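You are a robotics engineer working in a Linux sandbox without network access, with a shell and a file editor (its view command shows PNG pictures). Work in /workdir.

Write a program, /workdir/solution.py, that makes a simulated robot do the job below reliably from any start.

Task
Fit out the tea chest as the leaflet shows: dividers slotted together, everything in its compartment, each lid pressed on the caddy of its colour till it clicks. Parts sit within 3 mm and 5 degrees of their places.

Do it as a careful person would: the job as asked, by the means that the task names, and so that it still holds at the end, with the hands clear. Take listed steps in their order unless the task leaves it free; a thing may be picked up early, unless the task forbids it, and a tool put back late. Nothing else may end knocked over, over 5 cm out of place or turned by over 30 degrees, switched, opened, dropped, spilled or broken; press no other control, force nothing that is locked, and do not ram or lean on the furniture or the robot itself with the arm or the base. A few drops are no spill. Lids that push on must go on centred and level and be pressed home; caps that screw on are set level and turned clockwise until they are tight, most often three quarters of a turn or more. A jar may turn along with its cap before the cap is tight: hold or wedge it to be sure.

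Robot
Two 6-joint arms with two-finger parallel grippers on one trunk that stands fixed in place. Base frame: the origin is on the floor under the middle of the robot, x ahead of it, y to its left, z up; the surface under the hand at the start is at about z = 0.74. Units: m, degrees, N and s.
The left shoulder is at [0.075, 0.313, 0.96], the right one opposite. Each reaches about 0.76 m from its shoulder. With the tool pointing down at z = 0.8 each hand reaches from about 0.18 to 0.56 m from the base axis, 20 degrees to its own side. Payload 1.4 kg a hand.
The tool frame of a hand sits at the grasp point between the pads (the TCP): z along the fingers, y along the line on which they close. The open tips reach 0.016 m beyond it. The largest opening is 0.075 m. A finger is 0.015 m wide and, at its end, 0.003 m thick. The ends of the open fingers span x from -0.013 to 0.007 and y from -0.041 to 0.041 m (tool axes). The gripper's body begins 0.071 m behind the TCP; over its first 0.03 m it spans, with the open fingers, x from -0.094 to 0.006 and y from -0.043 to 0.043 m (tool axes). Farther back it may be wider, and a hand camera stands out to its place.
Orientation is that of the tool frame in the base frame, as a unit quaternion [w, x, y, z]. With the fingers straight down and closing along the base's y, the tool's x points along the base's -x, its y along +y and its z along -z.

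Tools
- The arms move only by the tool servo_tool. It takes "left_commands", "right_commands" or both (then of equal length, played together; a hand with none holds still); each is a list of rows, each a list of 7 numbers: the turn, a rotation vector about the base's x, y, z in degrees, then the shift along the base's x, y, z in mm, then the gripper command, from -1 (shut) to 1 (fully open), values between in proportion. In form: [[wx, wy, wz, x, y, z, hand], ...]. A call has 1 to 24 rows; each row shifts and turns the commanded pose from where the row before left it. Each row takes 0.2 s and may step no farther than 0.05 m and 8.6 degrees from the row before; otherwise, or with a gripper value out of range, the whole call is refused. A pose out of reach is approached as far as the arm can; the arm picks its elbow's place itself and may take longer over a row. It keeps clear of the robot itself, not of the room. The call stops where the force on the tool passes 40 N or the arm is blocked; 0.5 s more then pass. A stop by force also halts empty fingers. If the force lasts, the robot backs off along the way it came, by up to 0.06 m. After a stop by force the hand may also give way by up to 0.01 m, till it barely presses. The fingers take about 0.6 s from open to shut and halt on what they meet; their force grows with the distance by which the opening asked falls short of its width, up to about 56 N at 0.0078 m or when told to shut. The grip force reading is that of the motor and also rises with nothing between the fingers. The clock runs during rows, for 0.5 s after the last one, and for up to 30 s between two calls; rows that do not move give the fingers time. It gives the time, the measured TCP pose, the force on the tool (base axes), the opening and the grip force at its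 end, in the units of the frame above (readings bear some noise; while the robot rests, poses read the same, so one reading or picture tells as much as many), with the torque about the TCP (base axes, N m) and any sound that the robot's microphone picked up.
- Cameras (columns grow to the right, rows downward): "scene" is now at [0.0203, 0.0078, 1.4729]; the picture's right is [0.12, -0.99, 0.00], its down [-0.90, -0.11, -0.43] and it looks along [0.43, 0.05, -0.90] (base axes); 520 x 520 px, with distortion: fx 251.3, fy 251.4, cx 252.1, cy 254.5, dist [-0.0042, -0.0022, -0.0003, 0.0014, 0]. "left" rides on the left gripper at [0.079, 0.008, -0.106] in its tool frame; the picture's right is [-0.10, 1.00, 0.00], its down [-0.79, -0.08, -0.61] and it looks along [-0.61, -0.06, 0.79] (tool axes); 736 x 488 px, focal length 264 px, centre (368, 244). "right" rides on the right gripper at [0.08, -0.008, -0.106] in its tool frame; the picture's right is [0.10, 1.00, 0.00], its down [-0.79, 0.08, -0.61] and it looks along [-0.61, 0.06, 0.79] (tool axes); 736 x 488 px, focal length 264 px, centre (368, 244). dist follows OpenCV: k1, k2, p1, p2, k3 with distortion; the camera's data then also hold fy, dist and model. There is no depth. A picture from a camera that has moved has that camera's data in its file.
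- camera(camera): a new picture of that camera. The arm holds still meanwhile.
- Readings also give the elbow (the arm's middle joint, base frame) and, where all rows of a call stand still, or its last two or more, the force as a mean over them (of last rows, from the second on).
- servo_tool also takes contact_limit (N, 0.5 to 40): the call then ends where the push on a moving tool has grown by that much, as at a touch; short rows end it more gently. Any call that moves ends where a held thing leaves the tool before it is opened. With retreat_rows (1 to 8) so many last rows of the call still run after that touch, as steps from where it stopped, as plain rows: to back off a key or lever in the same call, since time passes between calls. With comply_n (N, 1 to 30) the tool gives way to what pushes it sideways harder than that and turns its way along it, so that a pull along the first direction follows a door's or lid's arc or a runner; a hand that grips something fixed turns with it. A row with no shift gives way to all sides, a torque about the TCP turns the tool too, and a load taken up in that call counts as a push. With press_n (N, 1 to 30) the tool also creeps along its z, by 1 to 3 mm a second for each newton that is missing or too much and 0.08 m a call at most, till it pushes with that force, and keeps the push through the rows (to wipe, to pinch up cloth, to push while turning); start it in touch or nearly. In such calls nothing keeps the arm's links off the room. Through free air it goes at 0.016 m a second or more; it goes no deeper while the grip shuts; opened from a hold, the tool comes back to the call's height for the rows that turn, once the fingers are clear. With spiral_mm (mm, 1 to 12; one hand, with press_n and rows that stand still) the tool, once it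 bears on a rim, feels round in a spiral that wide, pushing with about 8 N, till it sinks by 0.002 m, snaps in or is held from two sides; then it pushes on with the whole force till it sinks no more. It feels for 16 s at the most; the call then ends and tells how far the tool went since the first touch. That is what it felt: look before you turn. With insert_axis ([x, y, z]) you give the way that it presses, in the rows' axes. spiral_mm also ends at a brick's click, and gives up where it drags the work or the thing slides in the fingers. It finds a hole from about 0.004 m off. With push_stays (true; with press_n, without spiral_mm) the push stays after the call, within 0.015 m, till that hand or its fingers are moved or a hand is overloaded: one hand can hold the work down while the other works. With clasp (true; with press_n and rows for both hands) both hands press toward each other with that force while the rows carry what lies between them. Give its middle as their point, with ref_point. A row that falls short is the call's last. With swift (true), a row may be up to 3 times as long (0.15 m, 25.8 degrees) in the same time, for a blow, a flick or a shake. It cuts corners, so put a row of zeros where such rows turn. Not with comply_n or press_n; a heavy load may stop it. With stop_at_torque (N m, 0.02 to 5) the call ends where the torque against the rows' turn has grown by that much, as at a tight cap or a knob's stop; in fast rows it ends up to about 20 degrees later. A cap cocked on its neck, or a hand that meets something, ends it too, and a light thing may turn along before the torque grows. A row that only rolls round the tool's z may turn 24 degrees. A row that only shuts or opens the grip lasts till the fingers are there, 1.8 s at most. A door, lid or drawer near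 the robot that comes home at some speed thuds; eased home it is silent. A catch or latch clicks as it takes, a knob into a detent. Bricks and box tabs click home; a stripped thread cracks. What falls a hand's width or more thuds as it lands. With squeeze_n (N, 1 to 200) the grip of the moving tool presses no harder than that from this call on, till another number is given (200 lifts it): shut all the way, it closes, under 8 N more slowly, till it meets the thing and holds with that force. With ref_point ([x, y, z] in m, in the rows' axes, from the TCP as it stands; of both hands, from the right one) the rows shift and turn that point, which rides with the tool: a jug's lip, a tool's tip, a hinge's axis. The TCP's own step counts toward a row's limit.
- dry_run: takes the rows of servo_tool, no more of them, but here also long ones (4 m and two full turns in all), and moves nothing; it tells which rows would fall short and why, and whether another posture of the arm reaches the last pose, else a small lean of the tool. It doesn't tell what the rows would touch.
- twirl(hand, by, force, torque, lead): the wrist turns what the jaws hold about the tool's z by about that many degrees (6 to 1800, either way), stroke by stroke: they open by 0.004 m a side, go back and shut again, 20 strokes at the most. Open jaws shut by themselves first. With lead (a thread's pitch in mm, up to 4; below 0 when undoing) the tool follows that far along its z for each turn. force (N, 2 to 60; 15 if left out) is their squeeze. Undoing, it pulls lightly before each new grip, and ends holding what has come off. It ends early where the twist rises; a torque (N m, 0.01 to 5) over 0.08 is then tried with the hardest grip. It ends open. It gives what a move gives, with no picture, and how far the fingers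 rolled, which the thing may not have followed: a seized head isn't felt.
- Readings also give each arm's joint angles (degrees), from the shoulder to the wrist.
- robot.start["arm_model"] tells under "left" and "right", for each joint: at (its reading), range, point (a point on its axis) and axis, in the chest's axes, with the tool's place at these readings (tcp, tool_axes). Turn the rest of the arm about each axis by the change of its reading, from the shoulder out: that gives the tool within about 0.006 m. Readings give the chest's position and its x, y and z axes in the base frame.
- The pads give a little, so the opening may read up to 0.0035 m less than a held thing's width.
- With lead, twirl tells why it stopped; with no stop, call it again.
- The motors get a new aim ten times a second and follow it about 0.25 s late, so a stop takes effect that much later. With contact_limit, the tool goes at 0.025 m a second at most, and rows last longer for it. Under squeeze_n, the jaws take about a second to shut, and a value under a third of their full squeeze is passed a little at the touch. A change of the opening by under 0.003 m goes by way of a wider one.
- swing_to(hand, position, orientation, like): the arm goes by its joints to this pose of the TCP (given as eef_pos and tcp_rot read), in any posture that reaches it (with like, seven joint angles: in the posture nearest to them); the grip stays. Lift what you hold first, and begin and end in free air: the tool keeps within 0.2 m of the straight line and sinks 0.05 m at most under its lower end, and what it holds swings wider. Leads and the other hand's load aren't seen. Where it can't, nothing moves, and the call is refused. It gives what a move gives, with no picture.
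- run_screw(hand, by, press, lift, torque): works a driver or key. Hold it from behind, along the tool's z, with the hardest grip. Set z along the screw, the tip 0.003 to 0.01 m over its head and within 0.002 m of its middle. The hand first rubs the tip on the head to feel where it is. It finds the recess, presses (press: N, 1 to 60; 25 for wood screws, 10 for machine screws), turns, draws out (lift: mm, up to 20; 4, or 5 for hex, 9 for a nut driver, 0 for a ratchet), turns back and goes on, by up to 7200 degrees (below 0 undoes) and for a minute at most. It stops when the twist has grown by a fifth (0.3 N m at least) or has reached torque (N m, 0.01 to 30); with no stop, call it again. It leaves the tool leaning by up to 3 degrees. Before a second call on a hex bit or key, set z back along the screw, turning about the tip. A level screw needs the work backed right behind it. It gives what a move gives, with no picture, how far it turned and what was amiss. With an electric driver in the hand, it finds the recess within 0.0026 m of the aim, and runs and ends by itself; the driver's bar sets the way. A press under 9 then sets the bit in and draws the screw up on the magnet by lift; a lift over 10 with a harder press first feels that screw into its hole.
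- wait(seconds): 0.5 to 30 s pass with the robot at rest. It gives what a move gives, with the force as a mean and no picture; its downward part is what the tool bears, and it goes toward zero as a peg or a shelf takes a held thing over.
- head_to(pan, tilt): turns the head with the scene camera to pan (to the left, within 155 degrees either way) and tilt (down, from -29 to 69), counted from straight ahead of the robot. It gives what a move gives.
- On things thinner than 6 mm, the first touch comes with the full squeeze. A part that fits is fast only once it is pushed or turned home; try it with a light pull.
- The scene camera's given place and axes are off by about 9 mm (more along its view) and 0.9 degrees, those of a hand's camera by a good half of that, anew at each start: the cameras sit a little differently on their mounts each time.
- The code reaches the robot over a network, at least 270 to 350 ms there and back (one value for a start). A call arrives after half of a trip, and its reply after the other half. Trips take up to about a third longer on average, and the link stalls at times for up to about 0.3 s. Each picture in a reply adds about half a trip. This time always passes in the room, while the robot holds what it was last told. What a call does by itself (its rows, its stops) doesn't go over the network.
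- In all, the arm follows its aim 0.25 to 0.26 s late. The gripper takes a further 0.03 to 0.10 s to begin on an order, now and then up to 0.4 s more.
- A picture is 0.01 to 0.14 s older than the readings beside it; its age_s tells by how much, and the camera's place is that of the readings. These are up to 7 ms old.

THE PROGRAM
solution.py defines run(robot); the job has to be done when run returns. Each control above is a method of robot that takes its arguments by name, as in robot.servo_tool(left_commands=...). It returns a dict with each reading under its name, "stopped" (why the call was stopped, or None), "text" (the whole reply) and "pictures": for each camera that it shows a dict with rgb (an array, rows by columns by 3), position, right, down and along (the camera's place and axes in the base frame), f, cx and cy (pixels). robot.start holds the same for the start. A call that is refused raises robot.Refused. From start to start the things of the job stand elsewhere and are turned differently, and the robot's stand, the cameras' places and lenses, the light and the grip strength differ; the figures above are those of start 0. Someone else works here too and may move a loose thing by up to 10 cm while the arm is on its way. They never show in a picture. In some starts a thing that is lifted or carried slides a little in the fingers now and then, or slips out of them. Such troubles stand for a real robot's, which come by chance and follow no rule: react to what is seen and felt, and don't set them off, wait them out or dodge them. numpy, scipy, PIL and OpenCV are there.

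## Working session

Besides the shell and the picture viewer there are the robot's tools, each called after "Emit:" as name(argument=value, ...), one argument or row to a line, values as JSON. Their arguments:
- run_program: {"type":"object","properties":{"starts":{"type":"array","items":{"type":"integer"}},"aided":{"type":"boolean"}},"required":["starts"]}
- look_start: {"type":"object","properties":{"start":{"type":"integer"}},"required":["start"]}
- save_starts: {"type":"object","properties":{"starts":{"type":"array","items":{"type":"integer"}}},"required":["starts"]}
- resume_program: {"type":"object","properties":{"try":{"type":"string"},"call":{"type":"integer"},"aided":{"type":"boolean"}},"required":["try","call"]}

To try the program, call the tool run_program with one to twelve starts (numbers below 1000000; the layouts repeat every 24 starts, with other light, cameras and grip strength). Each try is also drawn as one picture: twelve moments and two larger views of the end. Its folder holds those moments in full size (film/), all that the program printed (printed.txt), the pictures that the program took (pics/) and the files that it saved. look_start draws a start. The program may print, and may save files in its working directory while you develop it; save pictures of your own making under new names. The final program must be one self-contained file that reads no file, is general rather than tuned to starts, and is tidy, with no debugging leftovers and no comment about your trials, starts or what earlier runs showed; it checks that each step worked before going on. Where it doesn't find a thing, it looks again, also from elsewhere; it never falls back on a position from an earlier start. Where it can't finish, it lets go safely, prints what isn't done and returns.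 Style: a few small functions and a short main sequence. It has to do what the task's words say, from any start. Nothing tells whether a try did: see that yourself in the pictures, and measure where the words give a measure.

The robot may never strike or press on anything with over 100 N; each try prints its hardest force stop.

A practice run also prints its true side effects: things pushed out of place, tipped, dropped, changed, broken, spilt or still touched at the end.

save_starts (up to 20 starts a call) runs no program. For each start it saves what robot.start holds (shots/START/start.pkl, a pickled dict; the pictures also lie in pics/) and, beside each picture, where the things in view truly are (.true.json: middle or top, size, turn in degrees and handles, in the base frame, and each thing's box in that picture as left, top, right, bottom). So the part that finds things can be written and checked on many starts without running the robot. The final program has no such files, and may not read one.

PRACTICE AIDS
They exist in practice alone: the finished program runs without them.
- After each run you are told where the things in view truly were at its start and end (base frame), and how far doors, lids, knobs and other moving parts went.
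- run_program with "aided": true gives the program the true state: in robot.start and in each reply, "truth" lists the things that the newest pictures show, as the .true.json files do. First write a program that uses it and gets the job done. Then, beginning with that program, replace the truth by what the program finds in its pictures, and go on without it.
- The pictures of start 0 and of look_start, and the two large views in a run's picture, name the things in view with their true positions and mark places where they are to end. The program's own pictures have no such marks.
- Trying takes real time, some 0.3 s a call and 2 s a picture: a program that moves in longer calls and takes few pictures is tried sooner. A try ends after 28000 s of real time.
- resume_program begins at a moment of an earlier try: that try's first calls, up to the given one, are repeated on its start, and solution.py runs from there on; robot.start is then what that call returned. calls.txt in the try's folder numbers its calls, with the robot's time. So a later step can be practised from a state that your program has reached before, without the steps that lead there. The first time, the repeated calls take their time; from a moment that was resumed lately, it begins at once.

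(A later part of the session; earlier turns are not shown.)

```bash
cd /workdir && cat src/c_vision.py src/d_arm.py
```

```text
# ---------------------------------------------------------------- vision

class Thing:
    def __init__(self, kind, colour, pose=None):
        self.kind, self.colour, self.pose = kind, colour, pose
        self.stowed, self.last_seen, self.searches, self.taken_at = False, None, 0, None
        self.size, self.round = np.array(KINDS[kind][1], float), KINDS[kind][2]

    def __str__(self):
        return f"{self.colour} {self.kind}"

    def lose(self, reason):
        """Notes that the thing has to be looked for. Returns the setback that this is."""
        if self.pose is not None:
            self.last_seen, self.searches = place_of(self.middle()), 0
        self.pose, self.stowed = None, False
        return Setback(f"the {self} {reason}")

    def edges(self, eye):
        return KINDS[self.kind][0](eye, self.colour)

    def middle(self, pose=None):
        return (self.pose if pose is None else pose) @ shift(z=self.size[Z] / 2)

    def corners(self, pose=None):
        """The corners of the box around it, and the middles of the box's long edges."""
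        return apply(self.pose if pose is None else pose, np.transpose(grid((-.5, 0, .5), (-.5, .5), (0, 1))) * self.size)

    def bottom(self, pose):
        """The height of its lowest point."""
        half, up = self.size / 2, abs(pose[Z, :3])
        depth = half[Z] * up[Z] + half[X] * norm(up[:2]) if self.round else half @ up
        return self.middle(pose)[Z, 3] - depth

    def solids(self, pose=None):
        """The boxes or cylinders it is made of: middle pose, half size, whether round."""
        middle = self.middle(pose)
        if self.kind != "chest":
            return [(middle, self.size / 2, self.round)]
        walls = [((x, 0, 0), (5.5, 149, 22.5)) for x in (-59.5, 59.5)]
        walls += [((0, y, 0), (65, 5.5, 22.5)) for y in (-143.5, 143.5)]
        return [(middle @ shift(*at), np.array(half), False) for at, half in walls]


def hidden(eye, points, solids):
    """Which points one of the solids hides from the eye."""
    if not solids:
        return np.zeros(len(points), bool)
    middles, halves, is_round = map(np.array, zip(*solids))
    local = apply(inv(middles), eye[None])[:, 0]
    inward = inv(middles @ turn(Z, is_round * np.degrees(np.arctan2(local[:, Y], local[:, X]))))
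    origin = np.moveaxis(apply(inward, points), -1, 0)
    ray = np.moveaxis(apply(inward, eye[None]), -1, 0) - origin + 1e-6
    centre, half = -origin / ray, halves.T[..., None] / abs(ray)
    first, last = (centre - half).max(0), (centre + half).min(0)
    return (np.maximum(first, 1.5 / norm(points - eye)) < np.minimum(last, 1)).any(0)


def ramp(values, low, high):
    return np.clip((values - low) / (high - low), 0, 1)


class View:
    """A picture with its camera's pose; colours are counted relative to the table's white."""

    def __init__(self, picture, pose, white):
        self.pose, self.focal = pose, picture["f"]
        self.centre = np.array([picture["cx"], picture["cy"]]) - .5
        self.rgb, self.white = picture["rgb"], white
        self.covered = np.zeros(self.rgb.shape[:2], np.uint8)
        self.maps, self.sketches = None, {}

    def patch(self, pixels=((0, 0), (9999, 9999)), margin=0):
        """The part of the picture around the pixels. Only a patch keeps maps, which are large."""
        if self.maps is not None:
            return self
        size = np.array(self.covered.shape[::-1])
        left, top = corner = np.clip(np.min(pixels, 0) - margin, 0, size - 8).astype(int)
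        right, bottom = np.clip(np.max(pixels, 0) + margin, corner + 8, size).astype(int)
        patch = copy.copy(self)
        patch.rgb, patch.covered = self.rgb[top:bottom, left:right], self.covered[top:bottom, left:right]
        patch.centre, patch.maps = self.centre - corner, {}
        return patch

    def glimpse(self, name, points):
        """The named map at the points, read from a small blurred copy."""
        if not self.sketches:
            patch = self.patch()
            self.sketches = {key: patch.map(key, 3)[::4, ::4].copy() for key in (*COLOURS, "curls")}
        return self.sample(self.sketches[name], self.project(points) / 4)

    def project(self, points, poses=np.eye(4)):
        """The pixels of the points, which are given in the frame of a pose or of each of many."""
        seen = (inv(self.pose) @ poses).astype(np.float32)
        x, y, z = np.moveaxis(seen[..., :3, :3] @ np.float32(points).T + seen[..., :3, 3:], -2, 0)
        scale = self.focal / np.maximum(z, 1)
        return np.stack([np.clip(along * scale + np.float32(centre), -2000, 3000)
                         for along, centre in zip((x, y), self.centre)], -1)

    def cast(self, pixels, height):
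        """Where the rays through the pixels meet a level plane."""
        flat = (np.asarray(pixels) - self.centre) / self.focal
        rays = rotate(self.pose, np.concatenate([flat, np.ones_like(flat[..., :1])], -1))
        run = (height - self.pose[Z, 3]) / np.minimum(rays[..., 2:], -1e-3)
        return place_of(self.pose) + rays * run

    @staticmethod
    def sample(image, pixels, outside=0.):
        where = pixels.reshape(-1, pixels.shape[-2], 2).astype(np.float32)
        values = cv2.remap(image, where, None, cv2.INTER_LINEAR, borderValue=(outside,) * 4)
        return values.reshape(pixels.shape[:-1] + image.shape[2:])

    def shows(self, pixels):
        return self.sample(self.covered, pixels, 255) == 0

    def cover(self, tool, opening, margin=5):
        """Marks the pixels that the camera's own hand takes up."""
        sections = finger_sections(opening)
        parts = [finger[k:k + 2].reshape(-1, 3) for finger in sections for k in range(len(FINGER) - 1)]
        parts.append(np.transpose(grid((-94, 6), (-44, 44), (-63, -125))))
        mask = np.zeros(self.covered.shape, np.uint8)
        for corners in parts:
            pixels = np.round(self.project(corners, tool)).astype(np.int32)
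            cv2.fillConvexPoly(mask, cv2.convexHull(pixels), 255)
        self.covered = cv2.dilate(mask, np.ones((margin, margin), np.uint8))

    def map(self, name, blur=0):
        """How much each pixel has the named colour, or else the picture's edges or curls."""
        if (name, blur) not in self.maps:
            if blur:
                result = cv2.GaussianBlur(self.map(name), (0, 0), blur)
            else:
                result = self.colour_map(*COLOURS[name]) if name in COLOURS else getattr(self, name)()
                result[self.covered > 0] *= name == "smooth"
            self.maps[name, blur] = result
        return self.maps[name, blur]

    def smooth(self):
        return cv2.GaussianBlur(self.rgb / np.float32(self.white), (0, 0), .7)

    def edges(self):
        """The direction of each pixel's edge, as the cosine and sine of twice its angle."""
        smooth = np.log(cv2.GaussianBlur(self.map("smooth"), (0, 0), .6) + .06)
        gx, gy = (cv2.Sobel(smooth, -1, *order, scale=1 / 8) for order in ((1, 0), (0, 1)))
        xx, yy, xy = (cv2.transform(a * b, np.ones((1, 3))) for a, b in ((gx, gx), (gy, gy), (gx, gy)))
        return np.dstack([xx - yy, 2 * xy]) / (xx + yy + 6e-4)[..., None]

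    def curls(self):
        """Where white things have edges that run in many directions."""
        busy = cv2.GaussianBlur(norm(self.map("edges")), (0, 0), 6) - norm(self.map("edges", 6))
        return 3 * busy * self.map("white", 6) ** 2

    def colour_map(self, hue, spread, saturation, brightness):
        if "hue" not in self.maps:
            red, green, blue = cv2.split(np.log(self.map("smooth") + .04))
            strength, angle = cv2.cartToPolar(red - (green + blue) / 2, (green - blue) * .866)
            self.maps["hue"] = np.degrees(angle), strength, np.exp(cv2.max(red, cv2.max(green, blue))) - .04
        angle, strength, value = self.maps["hue"]
        off = np.abs(angle - hue % 360)
        result = ramp(np.minimum(off, 360 - off), 2 * spread, spread)
        for measure, (low, high) in ((strength, saturation), (value, brightness)):
            result *= ramp(measure, low - .2 * abs(low), low + .2 * abs(low)) * ramp(measure, 1.2 * high, .8 * high)
        return result


class Outline:
    """The edge samples of a shape at a pose, without those that solids hide from the camera."""

    def __init__(self, view, edges_of, pose, solids=()):
        eye = apply(inv(pose), place_of(view.pose))
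        points, along, outward, colours = np.split(np.vstack(edges_of(eye)), [3, 6, 9], 1)
        across = unit(np.cross(along, points - eye))
        across *= np.where(np.sum(across * outward, 1) < 0, -1, 1)[:, None]
        keep = ~hidden(place_of(view.pose), apply(pose, points), solids)
        keep &= norm(np.cross(along, unit(points - eye))) > .25
        self.total, self.points, self.colours = len(points), points[keep], colours[keep, 0]
        self.across = (across * norm(points - eye)[:, None] / view.focal)[keep]

    def thin(self, count):
        step = len(self.points) // count + 1
        self.points, self.colours, self.across = self.points[::step], self.colours[::step], self.across[::step]
        self.total /= step

    def groups(self):
        return [(name, self.colours == k) for k, name in enumerate(COLOURS) if k in self.colours]

    def rough_score(self, view, poses, blur):
        """How well the blurred picture bears out each of many poses."""
        inner, outer = (view.project(self.points + side * blur * self.across, poses)
                        for side in (-1, 1))
        nx, ny = np.moveaxis(outer - inner, -1, 0)
        edge = view.sample(view.map("edges", blur * .6), (inner + outer) / 2)
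        score = ((edge[..., 0] * (nx * nx - ny * ny) + edge[..., 1] * 2 * nx * ny) / (nx * nx + ny * ny + 1e-6)).sum(-1)
        for colour, group in self.groups():
            image = view.map(colour, blur * .6)
            contrast = view.sample(image, inner[:, group]) - view.sample(image, outer[:, group])
            score += contrast.sum(-1) * (.3 if colour in ("white", "grey", "dark") else 1.5)
        return score / self.total

    def match(self, view, pose, reach):
        """Looks across each sample for an edge. Gives its normal, offset, weight and colour."""
        pixels = view.project(self.points, pose)
        normals = unit(view.project(self.points + self.across, pose) - pixels)
        offsets = np.arange(-reach - 1, reach + 1.1, .5)
        track = pixels[:, None] + normals[:, None] * offsets[:, None]
        aside = normals[:, None, ::-1] * [-1.2, 1.2]
        strips = np.array([view.sample(view.map("smooth"), track + k * aside) for k in (-1, 0, 1)])
        profile = strips.mean(0)
        slope = norm(profile[:, 2:] - profile[:, :-2])
        slant = norm(strips[2] - strips[0])[:, 2:-2] / 2.4
        left, here, right = slope[:, :-2], slope[:, 1:-1], slope[:, 2:]
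        strength = here / (profile[:, 2:-2].mean(-1) + .15)
        merit = (here >= left) * (here > right) * (here > 2 * slant) * ramp(strength, .012, .03)
        merit *= strength / (strength + .1) * np.exp(-.5 * (offsets[2:-2] / reach) ** 2)
        tint = np.full(len(pixels), np.nan)
        for colour, group in self.groups():
            inner, outer = (view.sample(view.map(colour), track[group, 2:-2] + k * normals[group, None])
                            for k in (-2, 2))
            merit[group] *= .6 / reach + np.clip(inner - outer, 0, 1)
            tint[group] = inner[:, inner.shape[1] // 2]
        at = np.arange(len(pixels)), merit.argmax(1)
        bulge = np.maximum(2 * here[at] - left[at] - right[at], 1e-6)
        offset = offsets[2:-2][at[1]] + .25 * (right[at] - left[at]) / bulge
        clear = view.shows(track)
        middle = len(offsets) // 2
        shown = clear[:, middle - 4:middle + 5].all(1)
        weight = shown * clear[at[0], at[1] + 2] * (merit[at] > 0) * np.maximum(ramp(strength[at], 0, .08), .3)
        if reach > 4:
            weight *= np.where(np.isnan(tint), .1, ramp(merit[at], 0, .3))
        return pixels, normals, np.where(weight > 0, offset, 0), weight, shown, tint


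class Fit:
    """Fits a shape's edges to a picture.

    The shape may shift and turn about the pivot by about the given spread: six numbers, or
    the spread that an earlier fit has left.
    The result has the pose, the share of the samples that show, the share of these that
    lie on an edge (support) and have their colour (tint), and the remaining spread.
    """

    def __init__(self, view, edges_of, start, pivot, spread, solids=()):
        self.edges_of, self.solids = edges_of, solids
        self.pivot, self.lever = pivot, inv(pivot) @ start
        self.prior = np.diag(spread) if np.ndim(spread) == 1 else spread
        self.pose, self.offset, self.spread = start, np.zeros(6), self.prior
        self.shown = self.support = self.tint = self.quality = 0.
        outline = Outline(view, edges_of, start, solids)
        if len(outline.points) < 8:
            return
        pixels = view.project(outline.points, start)
        swing = view.project(outline.points, self.pose_at(self.prior)) - pixels
        swing = np.median(norm(swing), 1).max()
        self.view = view.patch(pixels, 25 + 2.5 * swing)
        self.search(outline, swing)
        for reach in (20, 14, 8, 4, 3, 2, 2):
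            if reach <= max(4, min(1.5 * swing, np.linalg.eigvalsh(np.cov(pixels.T))[0] ** .5 / 2)):
                self.refine(reach)

    def pose_at(self, offsets):
        return self.pivot @ twist(offsets) @ self.lever

    def found(self):
        """Whether the shape shows where it was expected to be."""
        return self.support > .48 and self.tint > .15 and self.shown > .1

    def search(self, outline, swing):
        outline.thin(70)
        random, best = np.random.default_rng(0), np.zeros((1, 6))
        for count, width in ((800, 1.2), (350, .3), (200, .12)):
            offsets = best[np.arange(count) % len(best)] + random.normal(size=(count, 6)) @ self.prior * width
            offsets = np.vstack([best, offsets])
            blur = 6 if swing * width > 18 else 3 if swing * width > 5 else 1.5
            score = outline.rough_score(self.view, self.pose_at(offsets), blur)
            best = offsets[np.argsort(.004 * norm(offsets @ inv(self.prior)) ** 2 - score)[:10]]
        self.offset, self.pose = best[0], self.pose_at(best[0])

    def refine(self, reach):
        outline = Outline(self.view, self.edges_of, self.pose, self.solids)
        if len(outline.points) < 8:
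            return
        pixels, normals, found, weight, shown, tint = outline.match(self.view, self.pose, reach)
        stiffness = inv(self.prior.T @ self.prior)
        for _ in range(4):
            poses = self.pose_at(self.offset + .1 * np.eye(7, 6))
            moved = np.sum((self.view.project(outline.points, poses) - pixels) * normals, -1)
            miss, slopes = found - moved[6], (moved[:6] - moved[6]) / .1
            trust = weight / (1 + (miss / (reach * .2)) ** 2) / (reach * .3) ** 2
            information = (slopes * trust) @ slopes.T + stiffness
            pull = slopes @ (trust * miss) - stiffness @ self.offset
            self.offset = self.offset + np.linalg.solve(information, pull)
        self.pose = self.pose_at(self.offset)
        self.spread = np.linalg.cholesky(inv(information) + np.diag([.1] * 3 + [.01] * 3)).T
        self.shown = shown.sum() / outline.total
        self.support = np.sum((weight > 0) & (abs(miss) < .8)) / max(shown.sum(), 12)
        tint = tint[shown & ~np.isnan(tint)]
        self.tint = tint.sum() / max(len(tint), 4)
        self.quality = self.support * (.3 + .7 * ramp(self.tint, .1, .6))
        self.debug = (pixels - self.view.centre, normals, found, weight, shown, miss)


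# ---------------------------------------------------------------- arms

TABLE, MAT = 740., 8.
CRUISE = TABLE + 92
# By how many degrees each joint trails its command through friction, and gives under 1 N m.
FRICTION = np.array([.15, .38, .3, .3, .24, .19])
SOFTNESS = np.array([1., 1, 1, 4.2, 4.2, 4.2])
# What may be amiss with an arm: joint offsets, the seat of its hand, the seat of its base.
ERROR_SPREAD = np.array([.8, 1, 1, 4, 3, 4, 1, 1, .7, .3, .3, .2, 10, 2.5, 4, .25, .8, .01])
PARKED = np.array([-8., -22, 112, 78, 90, -8])


def camera_pose(picture):
    pose = shift(*np.multiply(picture["position"], 1000))
    axes = np.transpose([picture[axis] for axis in ("right", "down", "along")])
    pose[:3, :3] = Rotation.from_matrix(axes).as_matrix()
    return pose


def white_of(rgb):
    pixels = rgb[::4, ::4].reshape(-1, 3).astype(float)
    brightness = pixels.sum(1)
    return np.median(pixels[brightness >= np.percentile(brightness, 85)], 0)


class Arm:
    """One arm. Its methods take and give true poses; joint angles are as they are read."""

    def __init__(self, robot, name, side):
        self.robot, self.name, self.side = robot, name, side
        self.error = np.zeros(len(ERROR_SPREAD))
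        self.grip, self.load, self.white, self.clicked = 1., None, None, False
        self.tried = []
        self.take_reading(robot.start)
        self.aim, self.command, self.drift = self.joints, self.joints, np.zeros(6)
        self.given_mount = inv(forward(side, self.joints)) @ camera_pose(robot.start["pictures"][name])
        self.mount = self.given_mount

    def take_reading(self, reply):
        w, x, y, z = reply[f"{self.name}_tcp_rot"]
        pose = shift(*np.multiply(reply[f"{self.name}_eef_pos"], 1000))
        pose[:3, :3] = Rotation.from_quat([x, y, z, w]).as_matrix()
        self.joints = inverse(self.side, pose)[0]
        self.opening = reply[f"{self.name}_grip_width"] * 1000
        self.force = np.array(reply[f"{self.name}_force"])
        self.reply = reply
        if self.load:
            self.load[0].pose = self.tool @ self.load[1]

    @staticmethod
    def joint_errors(joints, error):
        """By how much the joints truly differ from their readings: offsets, and sag."""
        out = np.sin(np.radians(np.cumsum(joints[..., 1:4], -1) - [0, ELBOW_BEND, 0]))
        return error[:6] + out @ [[0, .57, 0, 0, 0, 0], [0, .3, .15, 0, 0, 0], [0, 0, .1, .7, 0, 0]]

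    def base_error(self, error):
        return shift(*shoulder(self.side)) @ twist(error[12:]) @ shift(*-shoulder(self.side))

    def tool_at(self, joints, error=None):
        error = self.error if error is None else error
        true = joints + self.joint_errors(joints, error)
        return self.base_error(error) @ forward(self.side, true) @ twist(error[6:12])

    @property
    def tool(self):
        return self.tool_at(self.joints)

    def joints_for(self, tool):
        """The joint readings for the pose(s), and the margin left to the arm's limits."""
        tool = inv(self.base_error(self.error)) @ tool @ inv(twist(self.error[6:12]))
        true, slack = inverse(self.side, tool)
        joints = true - self.joint_errors(true - self.joint_errors(true, self.error), self.error)
        room = np.minimum(joints - LOWEST, HIGHEST - joints).min(-1) - 3
        return joints, np.minimum(np.minimum(room, slack - 2), joints[..., 2] - ELBOW_BEND - 6)

    def drawn_in(self, tool, margin=0):
        """The pose, drawn toward the shoulder as far as it takes to reach it with the margin."""
        inward = unit((shoulder(self.side) - place_of(tool)) * [1, 1, 0])
        poses = shift(*np.outer(inward, np.arange(0, 150, 2))) @ tool
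        margins = self.joints_for(poses)[1]
        return poses[np.argmax(margins > (margin if margins.max() > margin else 0))]

    def staleness(self, tools):
        """How much each of the poses is like one that has been tried for the same part."""
        return sum(np.exp(-norm(step_between(tools, tried) / [40, 40, 40, 25, 25, 25]) ** 2) for tried in self.tried)

    def points(self):
        """Points on the hand and on what it holds, in the tool frame."""
        points = hand_points(self.opening)
        if self.load:
            thing, hold = self.load
            points = np.vstack([points, thing.corners(hold)])
        return points

    def bottom(self, tool):
        return apply(tool, self.points())[..., Z].min(-1)

    def send(self, path):
        """Commands a list of joint angles, and makes sure of the load."""
        path = [self.command, *path]
        path = [self.command] + [row for a, b in zip(path, path[1:]) for row in self.swing(a, b, 48, 8.4)]
        poses = forward(self.side, np.array(path))
        rows = [[*map(float, step[3:]), *map(float, step[:3]), self.grip]
                for step in step_between(poses[:-1], poses[1:])]
        for first in range(0, len(rows), 24):
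            try:
                reply = self.robot.servo_tool(**{f"{self.name}_commands": rows[first:first + 24]})
            except self.robot.Refused as refusal:
                self.rebase()
                raise Setback(f"a move of the {self.name} arm was refused: {refusal}")
            self.take_reading(reply)
            self.command = path[min(first + 24, len(rows))]
            self.clicked |= "snap" in reply["text"] or "click" in reply["text"]
            trouble = reply["stopped"] or "out of reach" in reply["text"] and "out of reach"
            if trouble:
                self.rebase()
            if self.load and self.opening < .7 * self.load[0].size[Y] - 1.5:
                thing, self.load = self.load[0], None
                raise thing.lose("has slipped out")
            if trouble:
                raise Setback(f"the {self.name} arm fell short: {trouble}")

    def rebase(self):
        """Lets the place where the arm has come to rest count as its aim."""
        self.aim, self.command = self.joints, self.joints + self.drift

    def push(self, path):
        """Leads the joints along a path, each commanded ahead by what friction holds back."""
        commands = []
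        for joints in path:
            self.drift = np.clip(self.drift + 8 * (joints - self.aim), -FRICTION, FRICTION)
            self.aim = joints
            commands.append(joints + self.drift)
        self.send(commands + commands[-1:])

    def move(self, path):
        """Follows a path through free air."""
        self.push(path)
        miss = step_between(self.tool, self.tool_at(self.aim))
        LOG('  move', self.name, len(path), 'miss', -miss, 'F', self.force)
        self.rebase()
        if norm(miss[:3]) > 35:
            raise Setback(f"the {self.name} arm did not get where it was sent")

    def swing(self, start, end, pace=36., turning=7.):
        """Rows that lead by the joints from start to end."""
        for count in itertools.count(1):
            path = np.linspace(start, end, count + 1)
            poses = forward(self.side, path)
            steps = step_between(poses[:-1], poses[1:])
            if norm(steps[:, :3]).max() <= pace and norm(steps[:, 3:]).max() <= turning:
                return list(path[1:])

    def line(self, start, goal, pace):
        """Rows that lead straight from the joint angles at start to the goal pose."""
        pose = self.tool_at(start)
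        step = step_between(pose, goal)
        count = int(max(norm(step[:3]) / pace, norm(step[3:]) / min(6, pace / 2))) + 1
        path = [start]
        for k in range(1, count + 1):
            path += self.swing(path[-1], self.joints_for(self.drawn_in(stepped(pose, step * k / count)))[0])
        return path[1:]

    def raised(self, tool, height):
        return self.drawn_in(shift(z=max(0, height - self.bottom(tool))) @ tool, 6)

    def route(self, goal):
        """Rows that lead up, over all that stands on the table, and down to the goal."""
        for height in CRUISE + np.arange(0, 120, 15):
            up, over = (self.raised(pose, height) for pose in (self.tool_at(self.aim), goal))
            across = self.swing(self.joints_for(up)[0], self.joints_for(over)[0])
            if self.bottom(self.tool_at(np.array(across))).min() > CRUISE - 4:
                break
        rise = self.line(self.aim, up, 25)
        rise += rise[-1:] * (len(rise) > 1)
        descent = self.line(across[-1], goal, 20)
        return rise + across + across[-1:] * (len(descent) > 1) + descent

    def travel(self, goal):
        self.move(self.route(goal))

    def slide(self, goal, pace=12.):
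        self.move(self.line(self.aim, goal, pace))

    def settle(self, goal, within=.7, tries=6):
        """Nudges the load, or else the fingertips, to the goal; the height may be less exact."""
        points = self.load[0].corners(self.load[1]) if self.load else np.array([[0, 0, 16.]])
        for _ in range(tries):
            miss = apply(goal, points) - apply(self.tool, points)
            if (np.maximum(norm(miss[:, :2]), abs(miss[:, Z]) - 1.3) < within + norm(points) / 200).all():
                break
            aim = self.drawn_in(shift(z=-np.clip(miss[:, Z].mean(), -.7, .7)) @ goal)
            self.send([self.command + .8 * (self.joints_for(aim)[0] - self.joints)])
            self.drift = np.clip(self.command - self.joints, -FRICTION, FRICTION)
            self.rebase()
            LOG('    nudge', step_between(goal, self.tool))

    def lean(self, *goals, pace=6.):
        """Aims at goals, one after the other, that something may be in the way of."""
        path = [self.aim]
        for goal in goals:
            path += self.line(path[-1], goal, pace)
        self.push(path[1:])
        LOG('  lean', self.name, len(path) - 1, 'miss', step_between(goals[-1], self.tool), 'F', self.force, self.reply[f'{self.name}_wrist_torque'])

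    def press(self, force):
        """Pushes straight down with the force, till the next move."""
        give = SOFTNESS * np.degrees(jacobian(self.side, self.joints)[Z]) * -force / 1000
        self.send([*np.linspace(self.command, self.aim + self.drift + give, 7)[[1, 2, 3, 4, 5, 6, 6, 6]]])
        LOG('  press', force, 'miss', step_between(self.tool_at(self.aim), self.tool), 'F', self.force, self.clicked)

    def park(self):
        if abs(self.joints - PARKED).max() > 3:
            self.travel(self.tool_at(PARKED))

    def holding(self, pose):
        """The tool pose at which the load has the given pose."""
        return pose @ inv(self.load[1])

        """The opening that the fingers take with the next move."""
        self.grip = float(np.clip(2 * opening / FULL_OPENING - 1, -1, 1))

    def grip_now(self, opening):
        self.set_grip(opening)
        self.push([self.aim])

    def look(self):
        picture = self.robot.camera(camera=self.name)["pictures"][self.name]
        self.joints = inverse(self.side, camera_pose(picture) @ inv(self.given_mount))[0]
        if self.load:
            self.load[0].pose = self.tool @ self.load[1]
        if self.white is None:
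            self.white = white_of(picture["rgb"])
        view = View(picture, self.tool @ self.mount, self.white)
        view.cover(self.tool, self.opening)
        view.arm, view.joints = self, self.joints
        return view
```

```bash
cd /workdir && cat src/e_survey.py src/f_detect.py src/g_plan.py
```

```text
# ---------------------------------------------------------------- getting to know the place

def find_chest(robot):
    """The chest, roughly, as the scene camera sees it."""
    picture = robot.camera(camera="scene")["pictures"]["scene"]
    view = View(picture, camera_pose(picture), white_of(picture["rgb"])).patch()
    chest = Thing("chest", "brown")
    fits = [Fit(view, chest.edges, start, start, (60, 60, 8, 1, 1, 5))
            for start in shift(*grid((430, 570), (-150, 0, 150)), TABLE)]
    best = max(fits, key=lambda fit: fit.quality)
    LOG('scene chest', untwist(best.pose), best.quality)
    if best.quality < .4:
        raise Setback("the chest is not to be seen")
    chest.pose = shift(*best.pose[:2, 3], TABLE) @ turn(Z, heading_of(best.pose))
    return chest


def vantages(arm, chest, lowest=CRUISE + 10):
    """Many tool poses that the arm reaches, well above the table and short of the leaflet."""
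    bearing, out, height, aim, tilt, roll = RANDOM.uniform(
        (-75, 200, lowest + 15, -100, -20, -15), (40, 600, 1030, 100, 50, 15), (6000, 6)).T
    tools = (shift(*shoulder(arm.side)[:2], height) @ turn(Z, arm.side * bearing) @ shift(x=out)
             @ pointing(aim, tilt) @ turn(X, roll))
    tools = tools[arm.joints_for(tools)[1] > 6]
    points = apply(tools, hand_points(FULL_OPENING)[::3])
    middle = place_of(chest.pose)
    return tools[(points[..., Z].min(1) > lowest) & (points[..., X].min(1) > 150)
                 & (points[..., X].max(1) < middle[X] + 130)
                 & (abs(points[..., Y] - middle[Y]).max(1) < 530)
                 & ((points[..., Y] * arm.side).min(1) > -150)]


def in_sight(arm, tools, points, margin=15):
    """For each tool pose, which points the open hand's camera would show."""
    picture = arm.robot.start["pictures"][arm.name]
    view = View(picture, np.eye(4), 1.)
    view.cover(inv(arm.mount), FULL_OPENING, 2 * margin)
    view.covered[:margin] = view.covered[:, :margin] = view.covered[:, -margin:] = 255
    return view.shows(view.project(points, inv(tools @ arm.mount)))


def find_fingers(arm, view):
    """Sets the camera's place on the hand by the look of the fingers."""
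    view.covered[:] = 0
    start = view.pose @ inv(arm.given_mount)
    fit = Fit(view, lambda eye: finger_edges(arm.opening), start, view.pose, (5, 5, 6, .4, .4, .4))
    LOG('fingers', arm.name, fit.offset, fit.support)
    return fit.support, inv(fit.pose) @ view.pose


def adjust(arms, chest, sightings):
    """Finds the arms' errors and the chest's pose that best explain where it was seen."""
    size = len(ERROR_SPREAD)
    first = np.array([*chest.pose[:2, 3], heading_of(chest.pose)])

    def unpack(values):
        x, y, heading = first + values[-3:]
        return values[:-3].reshape(-1, size), shift(x, y, TABLE) @ turn(Z, heading)

    def misses(values):
        errors, pose = unpack(values)
        result = [(errors / ERROR_SPREAD).ravel(), values[-3:] / [30, 30, 5]]
        for arm, error in zip(arms, errors):
            if sightings[arm]:
                joints, seen = map(np.array, zip(*sightings[arm]))
                miss = untwist(inv(arm.tool_at(joints, error)) @ pose @ inv(arm.mount @ seen))
                miss = miss / [1.5, 1.5, 1.5, .3, .3, .3]
                result.append((miss / (1 + (miss / 3) ** 2) ** .25).ravel())
        return np.concatenate(result)

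    solution = least_squares(misses, np.concatenate([arm.error for arm in arms] + [np.zeros(3)]))
    errors, chest.pose = unpack(solution.x)
    for arm, error in zip(arms, errors):
        arm.error = error
    return np.sqrt(np.mean(solution.fun[2 * size + 3:] ** 2))


def calibrate(arms, chest):
    """Shows each hand's camera the chest from several postures. Returns the pictures."""
    sightings, views = {arm: [] for arm in arms}, []
    corners = np.transpose(grid((-65, 0, 65), (-149, -75, 0, 75, 149), (0, 45)))
    for arm in arms:
        visited, mounts = [], []
        while len(sightings[arm]) < 6 and len(visited) < 10:
            tools = vantages(arm, chest, CRUISE + (10 if len(sightings[arm]) > 1 else 40))
            shown = in_sight(arm, tools, apply(chest.pose, corners), 25).mean(1)
            distance = norm(place_of(tools @ arm.mount) - place_of(chest.pose))
            joints = arm.joints_for(tools)[0]
            novelty = np.min([norm((joints - other) * [2, 2, 2, 1.5, 1, .5])
                              for other in visited or [joints]], 0)
            choice = np.argmax(np.minimum(novelty, 110) + 500 * shown - np.maximum(distance, 300) * .8)
            visited.append(joints[choice])
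            arm.travel(tools[choice])
            view = arm.look()
            mounts.append(find_fingers(arm, view))
            arm.mount = max(mounts, key=lambda mount: mount[0])[1]
            view.pose = arm.tool @ arm.mount
            view.cover(arm.tool, arm.opening)
            turns = 4.5 if len(sightings[arm]) < 2 else 2
            fit = Fit(view, chest.edges, chest.pose, view.pose, (12, 12, 12, turns, turns, turns))
            fit = Fit(view, chest.edges, fit.pose, fit.pose, (6, 6, 10, 3, 3, 3))
            views.append(view)
            if fit.quality > .7 and fit.shown > .6:
                sightings[arm].append((arm.joints, inv(view.pose) @ fit.pose))
                misfit = adjust(arms, chest, sightings)
                LOG('calib', arm.name, shown[choice], distance[choice], fit.quality, fit.shown, 'misfit', misfit)
        LOG('error', arm.name, arm.error, place_of(arm.mount) - place_of(arm.given_mount), untwist(chest.pose))
        if len(sightings[arm]) < 4:
            raise Setback(f"the {arm.name} camera does not make out the chest")
        arm.park()
    for view in views:
        view.pose = view.arm.tool_at(view.joints) @ view.arm.mount
    return views


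def survey(arms, chest, spots, views=()):
    """Takes pictures until each of the spots has been seen twice from near by."""
    def coverage(arm, tools):
        rays = place_of(tools @ arm.mount)[:, None] - spots
        steepness = unit(rays)[..., Z]
        return (in_sight(arm, tools, spots) * ramp(norm(rays), 520, 340)
                * ramp(steepness, .4, .65) * ramp(steepness, 1.02, .94))

    views = list(views)
    wanted = np.full(len(spots), 1.7)
    for view in views:
        wanted -= coverage(view.arm, view.arm.tool_at(view.joints[None]))[0]
    for arm in arms:
        own = (spots[:, Y] - chest.pose[Y, 3] / 2) * arm.side > 0
        if not own.any():
            continue
        tools = vantages(arm, chest)
        offered = coverage(arm, tools) * own
        for _ in range(6):
            gain = np.minimum(offered, np.maximum(wanted, 0)).sum(1) - norm(arm.joints_for(tools)[0] - arm.joints) * 2e-4 * own.sum()
            choice = np.argmax(gain)
            LOG('survey', arm.name, gain[choice], np.maximum(wanted, 0)[own].sum())
            if gain[choice] < .015 * own.sum():
                break
            arm.travel(tools[choice])
            views.append(arm.look())
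            wanted -= coverage(arm, tools[choice:choice + 1])[0]
            offered[norm(place_of(tools) - place_of(tools[choice])) < 50] = 0
        arm.park()
    return views


def table_spots(chest):
    x, y = grid(np.arange(-215, 300, 35), np.arange(-525, 526, 35))
    spots = np.stack([x, y, np.full(len(x), 30)], 1)
    return spots[(x < 200) | (abs(y) > 190)] + place_of(chest.pose)


# ---------------------------------------------------------------- finding things

def solids_of(things, but=()):
    return [solid for thing in things if thing.pose is not None and thing not in but
            for solid in thing.solids()]


def distances(points, solids):
    """About how far each point is from the nearest of the solids; below zero inside."""
    columns = np.ascontiguousarray(points.reshape(-1, 3).T)
    nearest = np.full(columns.shape[1], 1e3)
    for middle, half, is_round in solids:
        x, y, z = abs(middle[:3, :3].T @ (columns - middle[:3, 3:]))
        aside = np.sqrt(x * x + y * y) - half[X] if is_round else np.maximum(x - half[X], y - half[Y])
        nearest = np.minimum(nearest, np.maximum(aside, z - half[Z]))
    return nearest.reshape(points.shape[:-1])


def clearness(view, points):
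    """How good a look the view has at each point."""
    rays = place_of(view.pose) - points
    return (view.shows(view.project(points)) * ramp(norm(rays), 750, 200) ** 2
            * ramp(unit(rays)[..., Z], .2, .6))


def likely_spots(views, thing, region):
    """The spots in the region where the views agree best on the thing's colour."""
    spots = np.stack(grid(*(np.linspace(low, high, int(min((high - low) / 5, 180))) for low, high in region),
                          [TABLE + 4 + thing.size[Z] * .6]), -1)
    votes, weights = 0, .15
    for view in views:
        weight, points = clearness(view, spots), spots
        if thing.kind == "caddy":
            points = spots + unit((place_of(view.pose) - spots) * [1, 1, 0]) * thing.size[X] / 2
        vote = view.glimpse("curls" if thing.colour == "white" else thing.colour, points)
        if thing.kind == "caddy":
            vote *= .4 + 2 * view.glimpse("dark", spots + [0, 0, thing.size[Z] * .35])
        votes, weights = votes + weight * vote, weights + weight
    votes, best = votes / weights, []
    while votes.max() > .04 and len(best) < 60:
        best.append(spots[np.argmax(votes)])
        votes[norm(spots - best[-1]) < 30] = 0
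    return best


def rests(thing, toppled):
    """The attitudes in which a thing may rest, each with the height of its middle."""
    width, depth, height = thing.size
    if not toppled:
        headings = [0] if thing.round else np.arange(0, 90 if width == depth else 180, 30)
        return [(turn(Z, heading), height / 2) for heading in headings]
    lying = [(turn(Z, heading) @ turn(X, 90), depth / 2) for heading in np.arange(0, 360, 30)]
    return lying + [(turn(X, 180), height / 2)] * (thing.kind == "lid")


def in_rack(thing, pose):
    """An upright divider stands in a rack on a mat; pictures tell little of its height."""
    return "divider" in thing.kind and lean_of(pose) < 10


def fit_thing(view, thing, pose, slack, lean, solids, heading=None, height=4):
    """Fits a thing that may have shifted by the slack and leant by the angle from the pose."""
    heading = heading or lean
    if in_rack(thing, pose):
        pose, lean, height = shift(*pose[:2, 3], TABLE + MAT) @ turn(Z, heading_of(pose)), .2, .5
    pivot = shift(*place_of(thing.middle(pose))) @ turn(Z, heading_of(pose))
    return Fit(view, thing.edges, pose, pivot, (*np.broadcast_to(slack, 2), height, lean, lean, heading), solids)


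def refit(view, thing, pose, slack, solids, height=4):
    """Fits a thing anew. It counts as upright unless a lean fits clearly better."""
    leaning = fit_thing(view, thing, pose, slack, 1.5 if "divider" in thing.kind else 4, solids, height=height)
    if lean_of(pose) > 45 or "divider" in thing.kind:
        return leaning
    top = place_of(pose @ shift(z=thing.size[Z] * .75))
    level = shift(*top) @ turn(Z, heading_of(pose)) @ shift(z=-thing.size[Z] * .75)
    upright = fit_thing(view, thing, level, slack, .4, solids, 4, height)
    return max(upright, leaning, key=lambda fit: fit.quality + .06 * (fit is upright))


def best_views(views, points, solids, count=3):
    merits = [np.mean(clearness(view, points) * ~hidden(place_of(view.pose), points, solids)) for view in views]
    return [views[k] for k in np.argsort(merits)[::-1][:count] if merits[k] > .04]


def overlaps(thing, pose, solids):
    return distances(place_of(thing.middle(pose)), solids) < min(thing.size) / 2


def examine(views, thing, spot, toppled, solids):
    """The pose near a spot that fits the thing best, and how well the clearest views agree."""
    slack = (14 + max(thing.size[X] - 50, 0) / 3, 14)
    starts = [shift(*spot[:2], TABLE + 4 + height) @ attitude @ shift(z=-thing.size[Z] / 2)
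              for attitude, height in rests(thing, toppled)]
    best = None, 0
    for view in best_views(views, spot + CIRCLE[::5] * max(thing.size) * .6, solids, 2):
        patch = view.patch(view.project(spot + CIRCLE * (max(thing.size) + 25)), 30)
        fits = [fit_thing(patch, thing, start, slack, 6, solids, 12) for start in starts]
        fits = [fit for fit in fits if not overlaps(thing, fit.pose, solids)]
        for fit in sorted(fits, key=lambda fit: -fit.quality * fit.shown ** .3)[:2]:
            if fit.quality < .3:
                continue
            checks = [refit(other, thing, fit.pose, (slack[X] - 11, 3), solids, 3)
                      for other in best_views(views, thing.corners(fit.pose), solids)]
            quality = np.average([check.quality for check in checks] + [0],
                                 weights=[check.shown for check in checks] + [.15])
            if quality > best[1]:
                best = max(checks, key=lambda check: check.quality * check.shown).pose, quality
        if best[1] > .65:
            break
    return best


def detect(views, things, wanted, region):
    """Looks in the views for the wanted things, surest first; those it finds get their poses."""
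    spots, results = {}, {}
    for least, toppled in itertools.product((.66, .54, .42), (False, True)):
        for thing in wanted:
            if thing.pose is not None or toppled and thing.size[Z] < 50 and thing.last_seen is None:
                continue
            solids = solids_of(things)
            if str(thing) not in spots:
                spots[str(thing)] = likely_spots(views, thing, region)
            free = [spot for spot in spots[str(thing)] if distances(spot, solids) > 12]
            best = None, least - .15 * (thing.kind == "long divider")
            for spot in free[:2 if least > .6 and toppled else 7]:
                key = str(thing), toppled, *spot
                if key not in results or results[key][1] and overlaps(thing, results[key][0], solids):
                    results[key] = examine(views, thing, spot, toppled, solids)
                    LOG('examine', thing, toppled, spot, results[key][1], '' if results[key][0] is None else untwist(thing.middle(results[key][0])))
                if results[key][1] > best[1] and not overlaps(thing, results[key][0], solids):
                    best = results[key]
                if best[1] > .66:
                    break
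            thing.pose = best[0]


def table_bounds(views, chest):
    """The lowest and the highest corner of the room over the table, found by its pale top."""
    bounds = np.array([place_of(chest.pose)] * 2) + [[0, 0, 0], [0, 0, 1000]]
    for end, axis in itertools.product((0, 1), (X, Y)):
        out, aside = grid(np.arange(170, 800, 4), np.arange(-150, 151, 50) * (3 - 2 * axis))
        points = place_of(chest.pose) + np.outer(out * (2 * end - 1), np.eye(3)[axis]) + np.outer(aside, np.eye(3)[1 - axis])
        weights = np.array([clearness(view, points) for view in views])
        pale = np.sum(weights * [view.glimpse("white", points) for view in views], 0)
        excess = (2 * pale - weights.sum(0) - .01) / (weights.sum(0) + .01)
        bounds[end, axis] += (2 * end - 1) * (170 + 4 * np.argmax(np.cumsum(excess.reshape(-1, 7).sum(1))))
    return bounds


# ---------------------------------------------------------------- planning grips

PINCH = 8.
# For each kind: the height of the fingertips over its foot, and the places along it to grip.
GRIPS = {"long divider": (22, (0, -56, -112)), "short divider": (22, (-29,)), "carton": (42, (0,)),
         "caddy": (41, (0,)), "jar": (43, (0,)), "lid": (2.5, (0,))}
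PICK_GAP, RELEASE_GAP = 18., 7.
RELAY_COST = 4.
BODY_FRONT = 170.


def ways_to_hold(thing):
    """Tool poses in the thing's frame, and what speaks against each.

    A thing is held by its top, or by the very fingertips if it is far off, or by its side.
    """
    def by_top(tilts, pinch, height, along=0):
        attitudes = pointing(0, tilts) @ shift(z=-pinch)
        tips = apply(attitudes, finger_sections(0)[0, 0])[..., Z].min(1)
        return shift(x=along, z=height - tips) @ attitudes

    height, places = GRIPS[thing.kind]
    groups = [(by_top(np.arange(-40, 71, 5), PINCH, height, along), rank) for rank, along in enumerate(places)]
    if "divider" not in thing.kind:
        tilts = np.arange(48, 57) if thing.kind == "lid" else np.arange(58, 75, 2)
        groups += [(by_top(tilts, pinch, thing.size[Z] - 8), pinch - 8) for pinch in (13, 19, 25)]
    if "divider" not in thing.kind and lean_of(thing.pose) > 45:
        groups += [(shift(z=thing.size[Z] * .58) @ pointing(0, np.arange(-175, 180, 10)) @ shift(z=-PINCH - 3), 0)]
    return np.concatenate([ways for ways, _ in groups]), np.concatenate([[cost] * len(ways) for ways, cost in groups])


def spun(thing, pose):
    """The poses in which the thing looks the same; of a round one, the first has a level y."""
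    if not thing.round:
        return pose @ turn(Z, np.arange(0, 360, 90 if thing.size[X] == thing.size[Y] else 180))
    level = np.degrees(np.arctan2(pose[Z, Y], pose[Z, X]))
    return pose @ turn(Z, level + np.arange(0, 360, 10))


def grip_costs(bench, arm, thing, pose, ways):
    """For each way to hold the thing at the pose: the best tool pose, and how awkward it is.

    The cost is endless where the arm does not reach or the hand would touch something.
    """
    tools = spun(thing, pose) @ ways[:, None]
    points = hand_points(thing.size[Y] + bench.gap_at(pose))
    allowance = 5 * ramp(points[:, Z], -15, -70)
    low, high = (BODY_FRONT, bench.bounds[0, Y] - 150, min(thing.bottom(pose), TABLE + 10)), bench.bounds[1]
    parked = place_of(bench.other(arm).tool_at(PARKED))
    costs = np.full(tools.shape[:2], np.inf)
    joints, margins = arm.joints_for(tools)
    usable = (margins > 0) & (apply(tools, points[::5])[..., Z].min(-1) > low[Z])
    usable &= norm((place_of(tools) - parked)[..., :2]) > 180
    if usable.any():
        points = apply(tools[usable], points)
        near = [solid for solid in bench.solids(thing) if distances(place_of(pose), [solid]) < 200]
        x, y, z = np.moveaxis(points, -1, 0)
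        room = np.minimum.reduce([high[X] - x, x - low[X], high[Y] - y, y - low[Y], 3 * (z - low[Z])])
        room[z < CRUISE] = np.minimum(room[z < CRUISE], distances(points[z < CRUISE], near))
        room = (room - allowance).min(-1)
        costs[usable] = (np.where(room > 0, 8 * np.exp(-room / 2.5), np.inf) + 8 * np.exp(-margins[usable] / 5)
                         + ((180 - lean_of(tools[usable])) / 40) ** 2 + abs(joints[usable][:, 5]) / 300
                         + 1.5 * arm.staleness(tools[usable]))
    return tools[np.arange(len(ways)), costs.argmin(1)], costs.min(1)


def stops_for(bench, thing):
    """Poses in which the thing may be put down on the free strip in front of the chest."""
    if "divider" in thing.kind:
        return []
    spots = apply(bench.chest.pose, np.transpose(grid((-175, -125), np.arange(-130, 131, 65), [20])))
    spots = spots[(distances(spots, bench.solids(thing)) > 45) & (spots[:, X] > bench.bounds[0, X] + 40)]
    places = [(spot, rest) for spot in spots for rest in rests(thing, False)]
    if lean_of(thing.pose) > 45:
        places += [(spot, rest) for spot in spots[1:4] for rest in rests(thing, True)[:12]]
    return [shift(*spot[:2], TABLE + height) @ attitude @ shift(z=-thing.size[Z] / 2)
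            for spot, (attitude, height) in places]


class Plan:
    """How a thing best gets to its goal: at once, or by way of stops on the table."""

    def __init__(self, bench, thing, goal):
        self.bench, self.thing = bench, thing
        self.ways, self.penalties = ways_to_hold(thing)
        self.poses = [goal] + stops_for(bench, thing)
        costs = np.array([[self.putting(arm, k, self.ways)[1] + self.penalties for arm in bench.arms]
                          for k in range(len(self.poses))])
        self.remaining = np.array([0] + [np.inf] * (len(costs) - 1))
        for _ in range(4):
            self.onward = (costs + self.remaining[:, None, None]).min(0)
            self.remaining[1:] = RELAY_COST + (costs[1:] + self.onward).min((1, 2))

    def putting(self, arm, k, ways):
        tools, costs = grip_costs(self.bench, arm, self.thing, self.poses[k], ways)
        if k == 0:
            costs = 2 * costs + 20 * ramp(180 - lean_of(tools), 30, 70)
        return tools, costs

    def taking(self, arm):
        """What it costs to begin with this arm, the way to hold the thing, and the tool pose."""
        tools, costs = grip_costs(self.bench, arm, self.thing, self.thing.pose, self.ways)
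        costs += self.penalties + self.onward[self.bench.arms.index(arm)]
        return costs.min(), self.ways[costs.argmin()], tools[costs.argmin()]

    def destination(self, arm):
        """Where the arm had best put the thing as it now holds it, and whether that is the goal."""
        options = [self.putting(arm, k, inv(arm.load[1])[None]) for k in range(len(self.poses))]
        costs = np.array([cost[0] for _, cost in options]) + np.minimum(self.remaining, 99)
        if np.isinf(costs.min()):
            raise Setback(f"the {arm.name} hand has no way to put the {self.thing} down")
        return options[costs.argmin()][0][0] @ arm.load[1], costs.argmin() == 0
```

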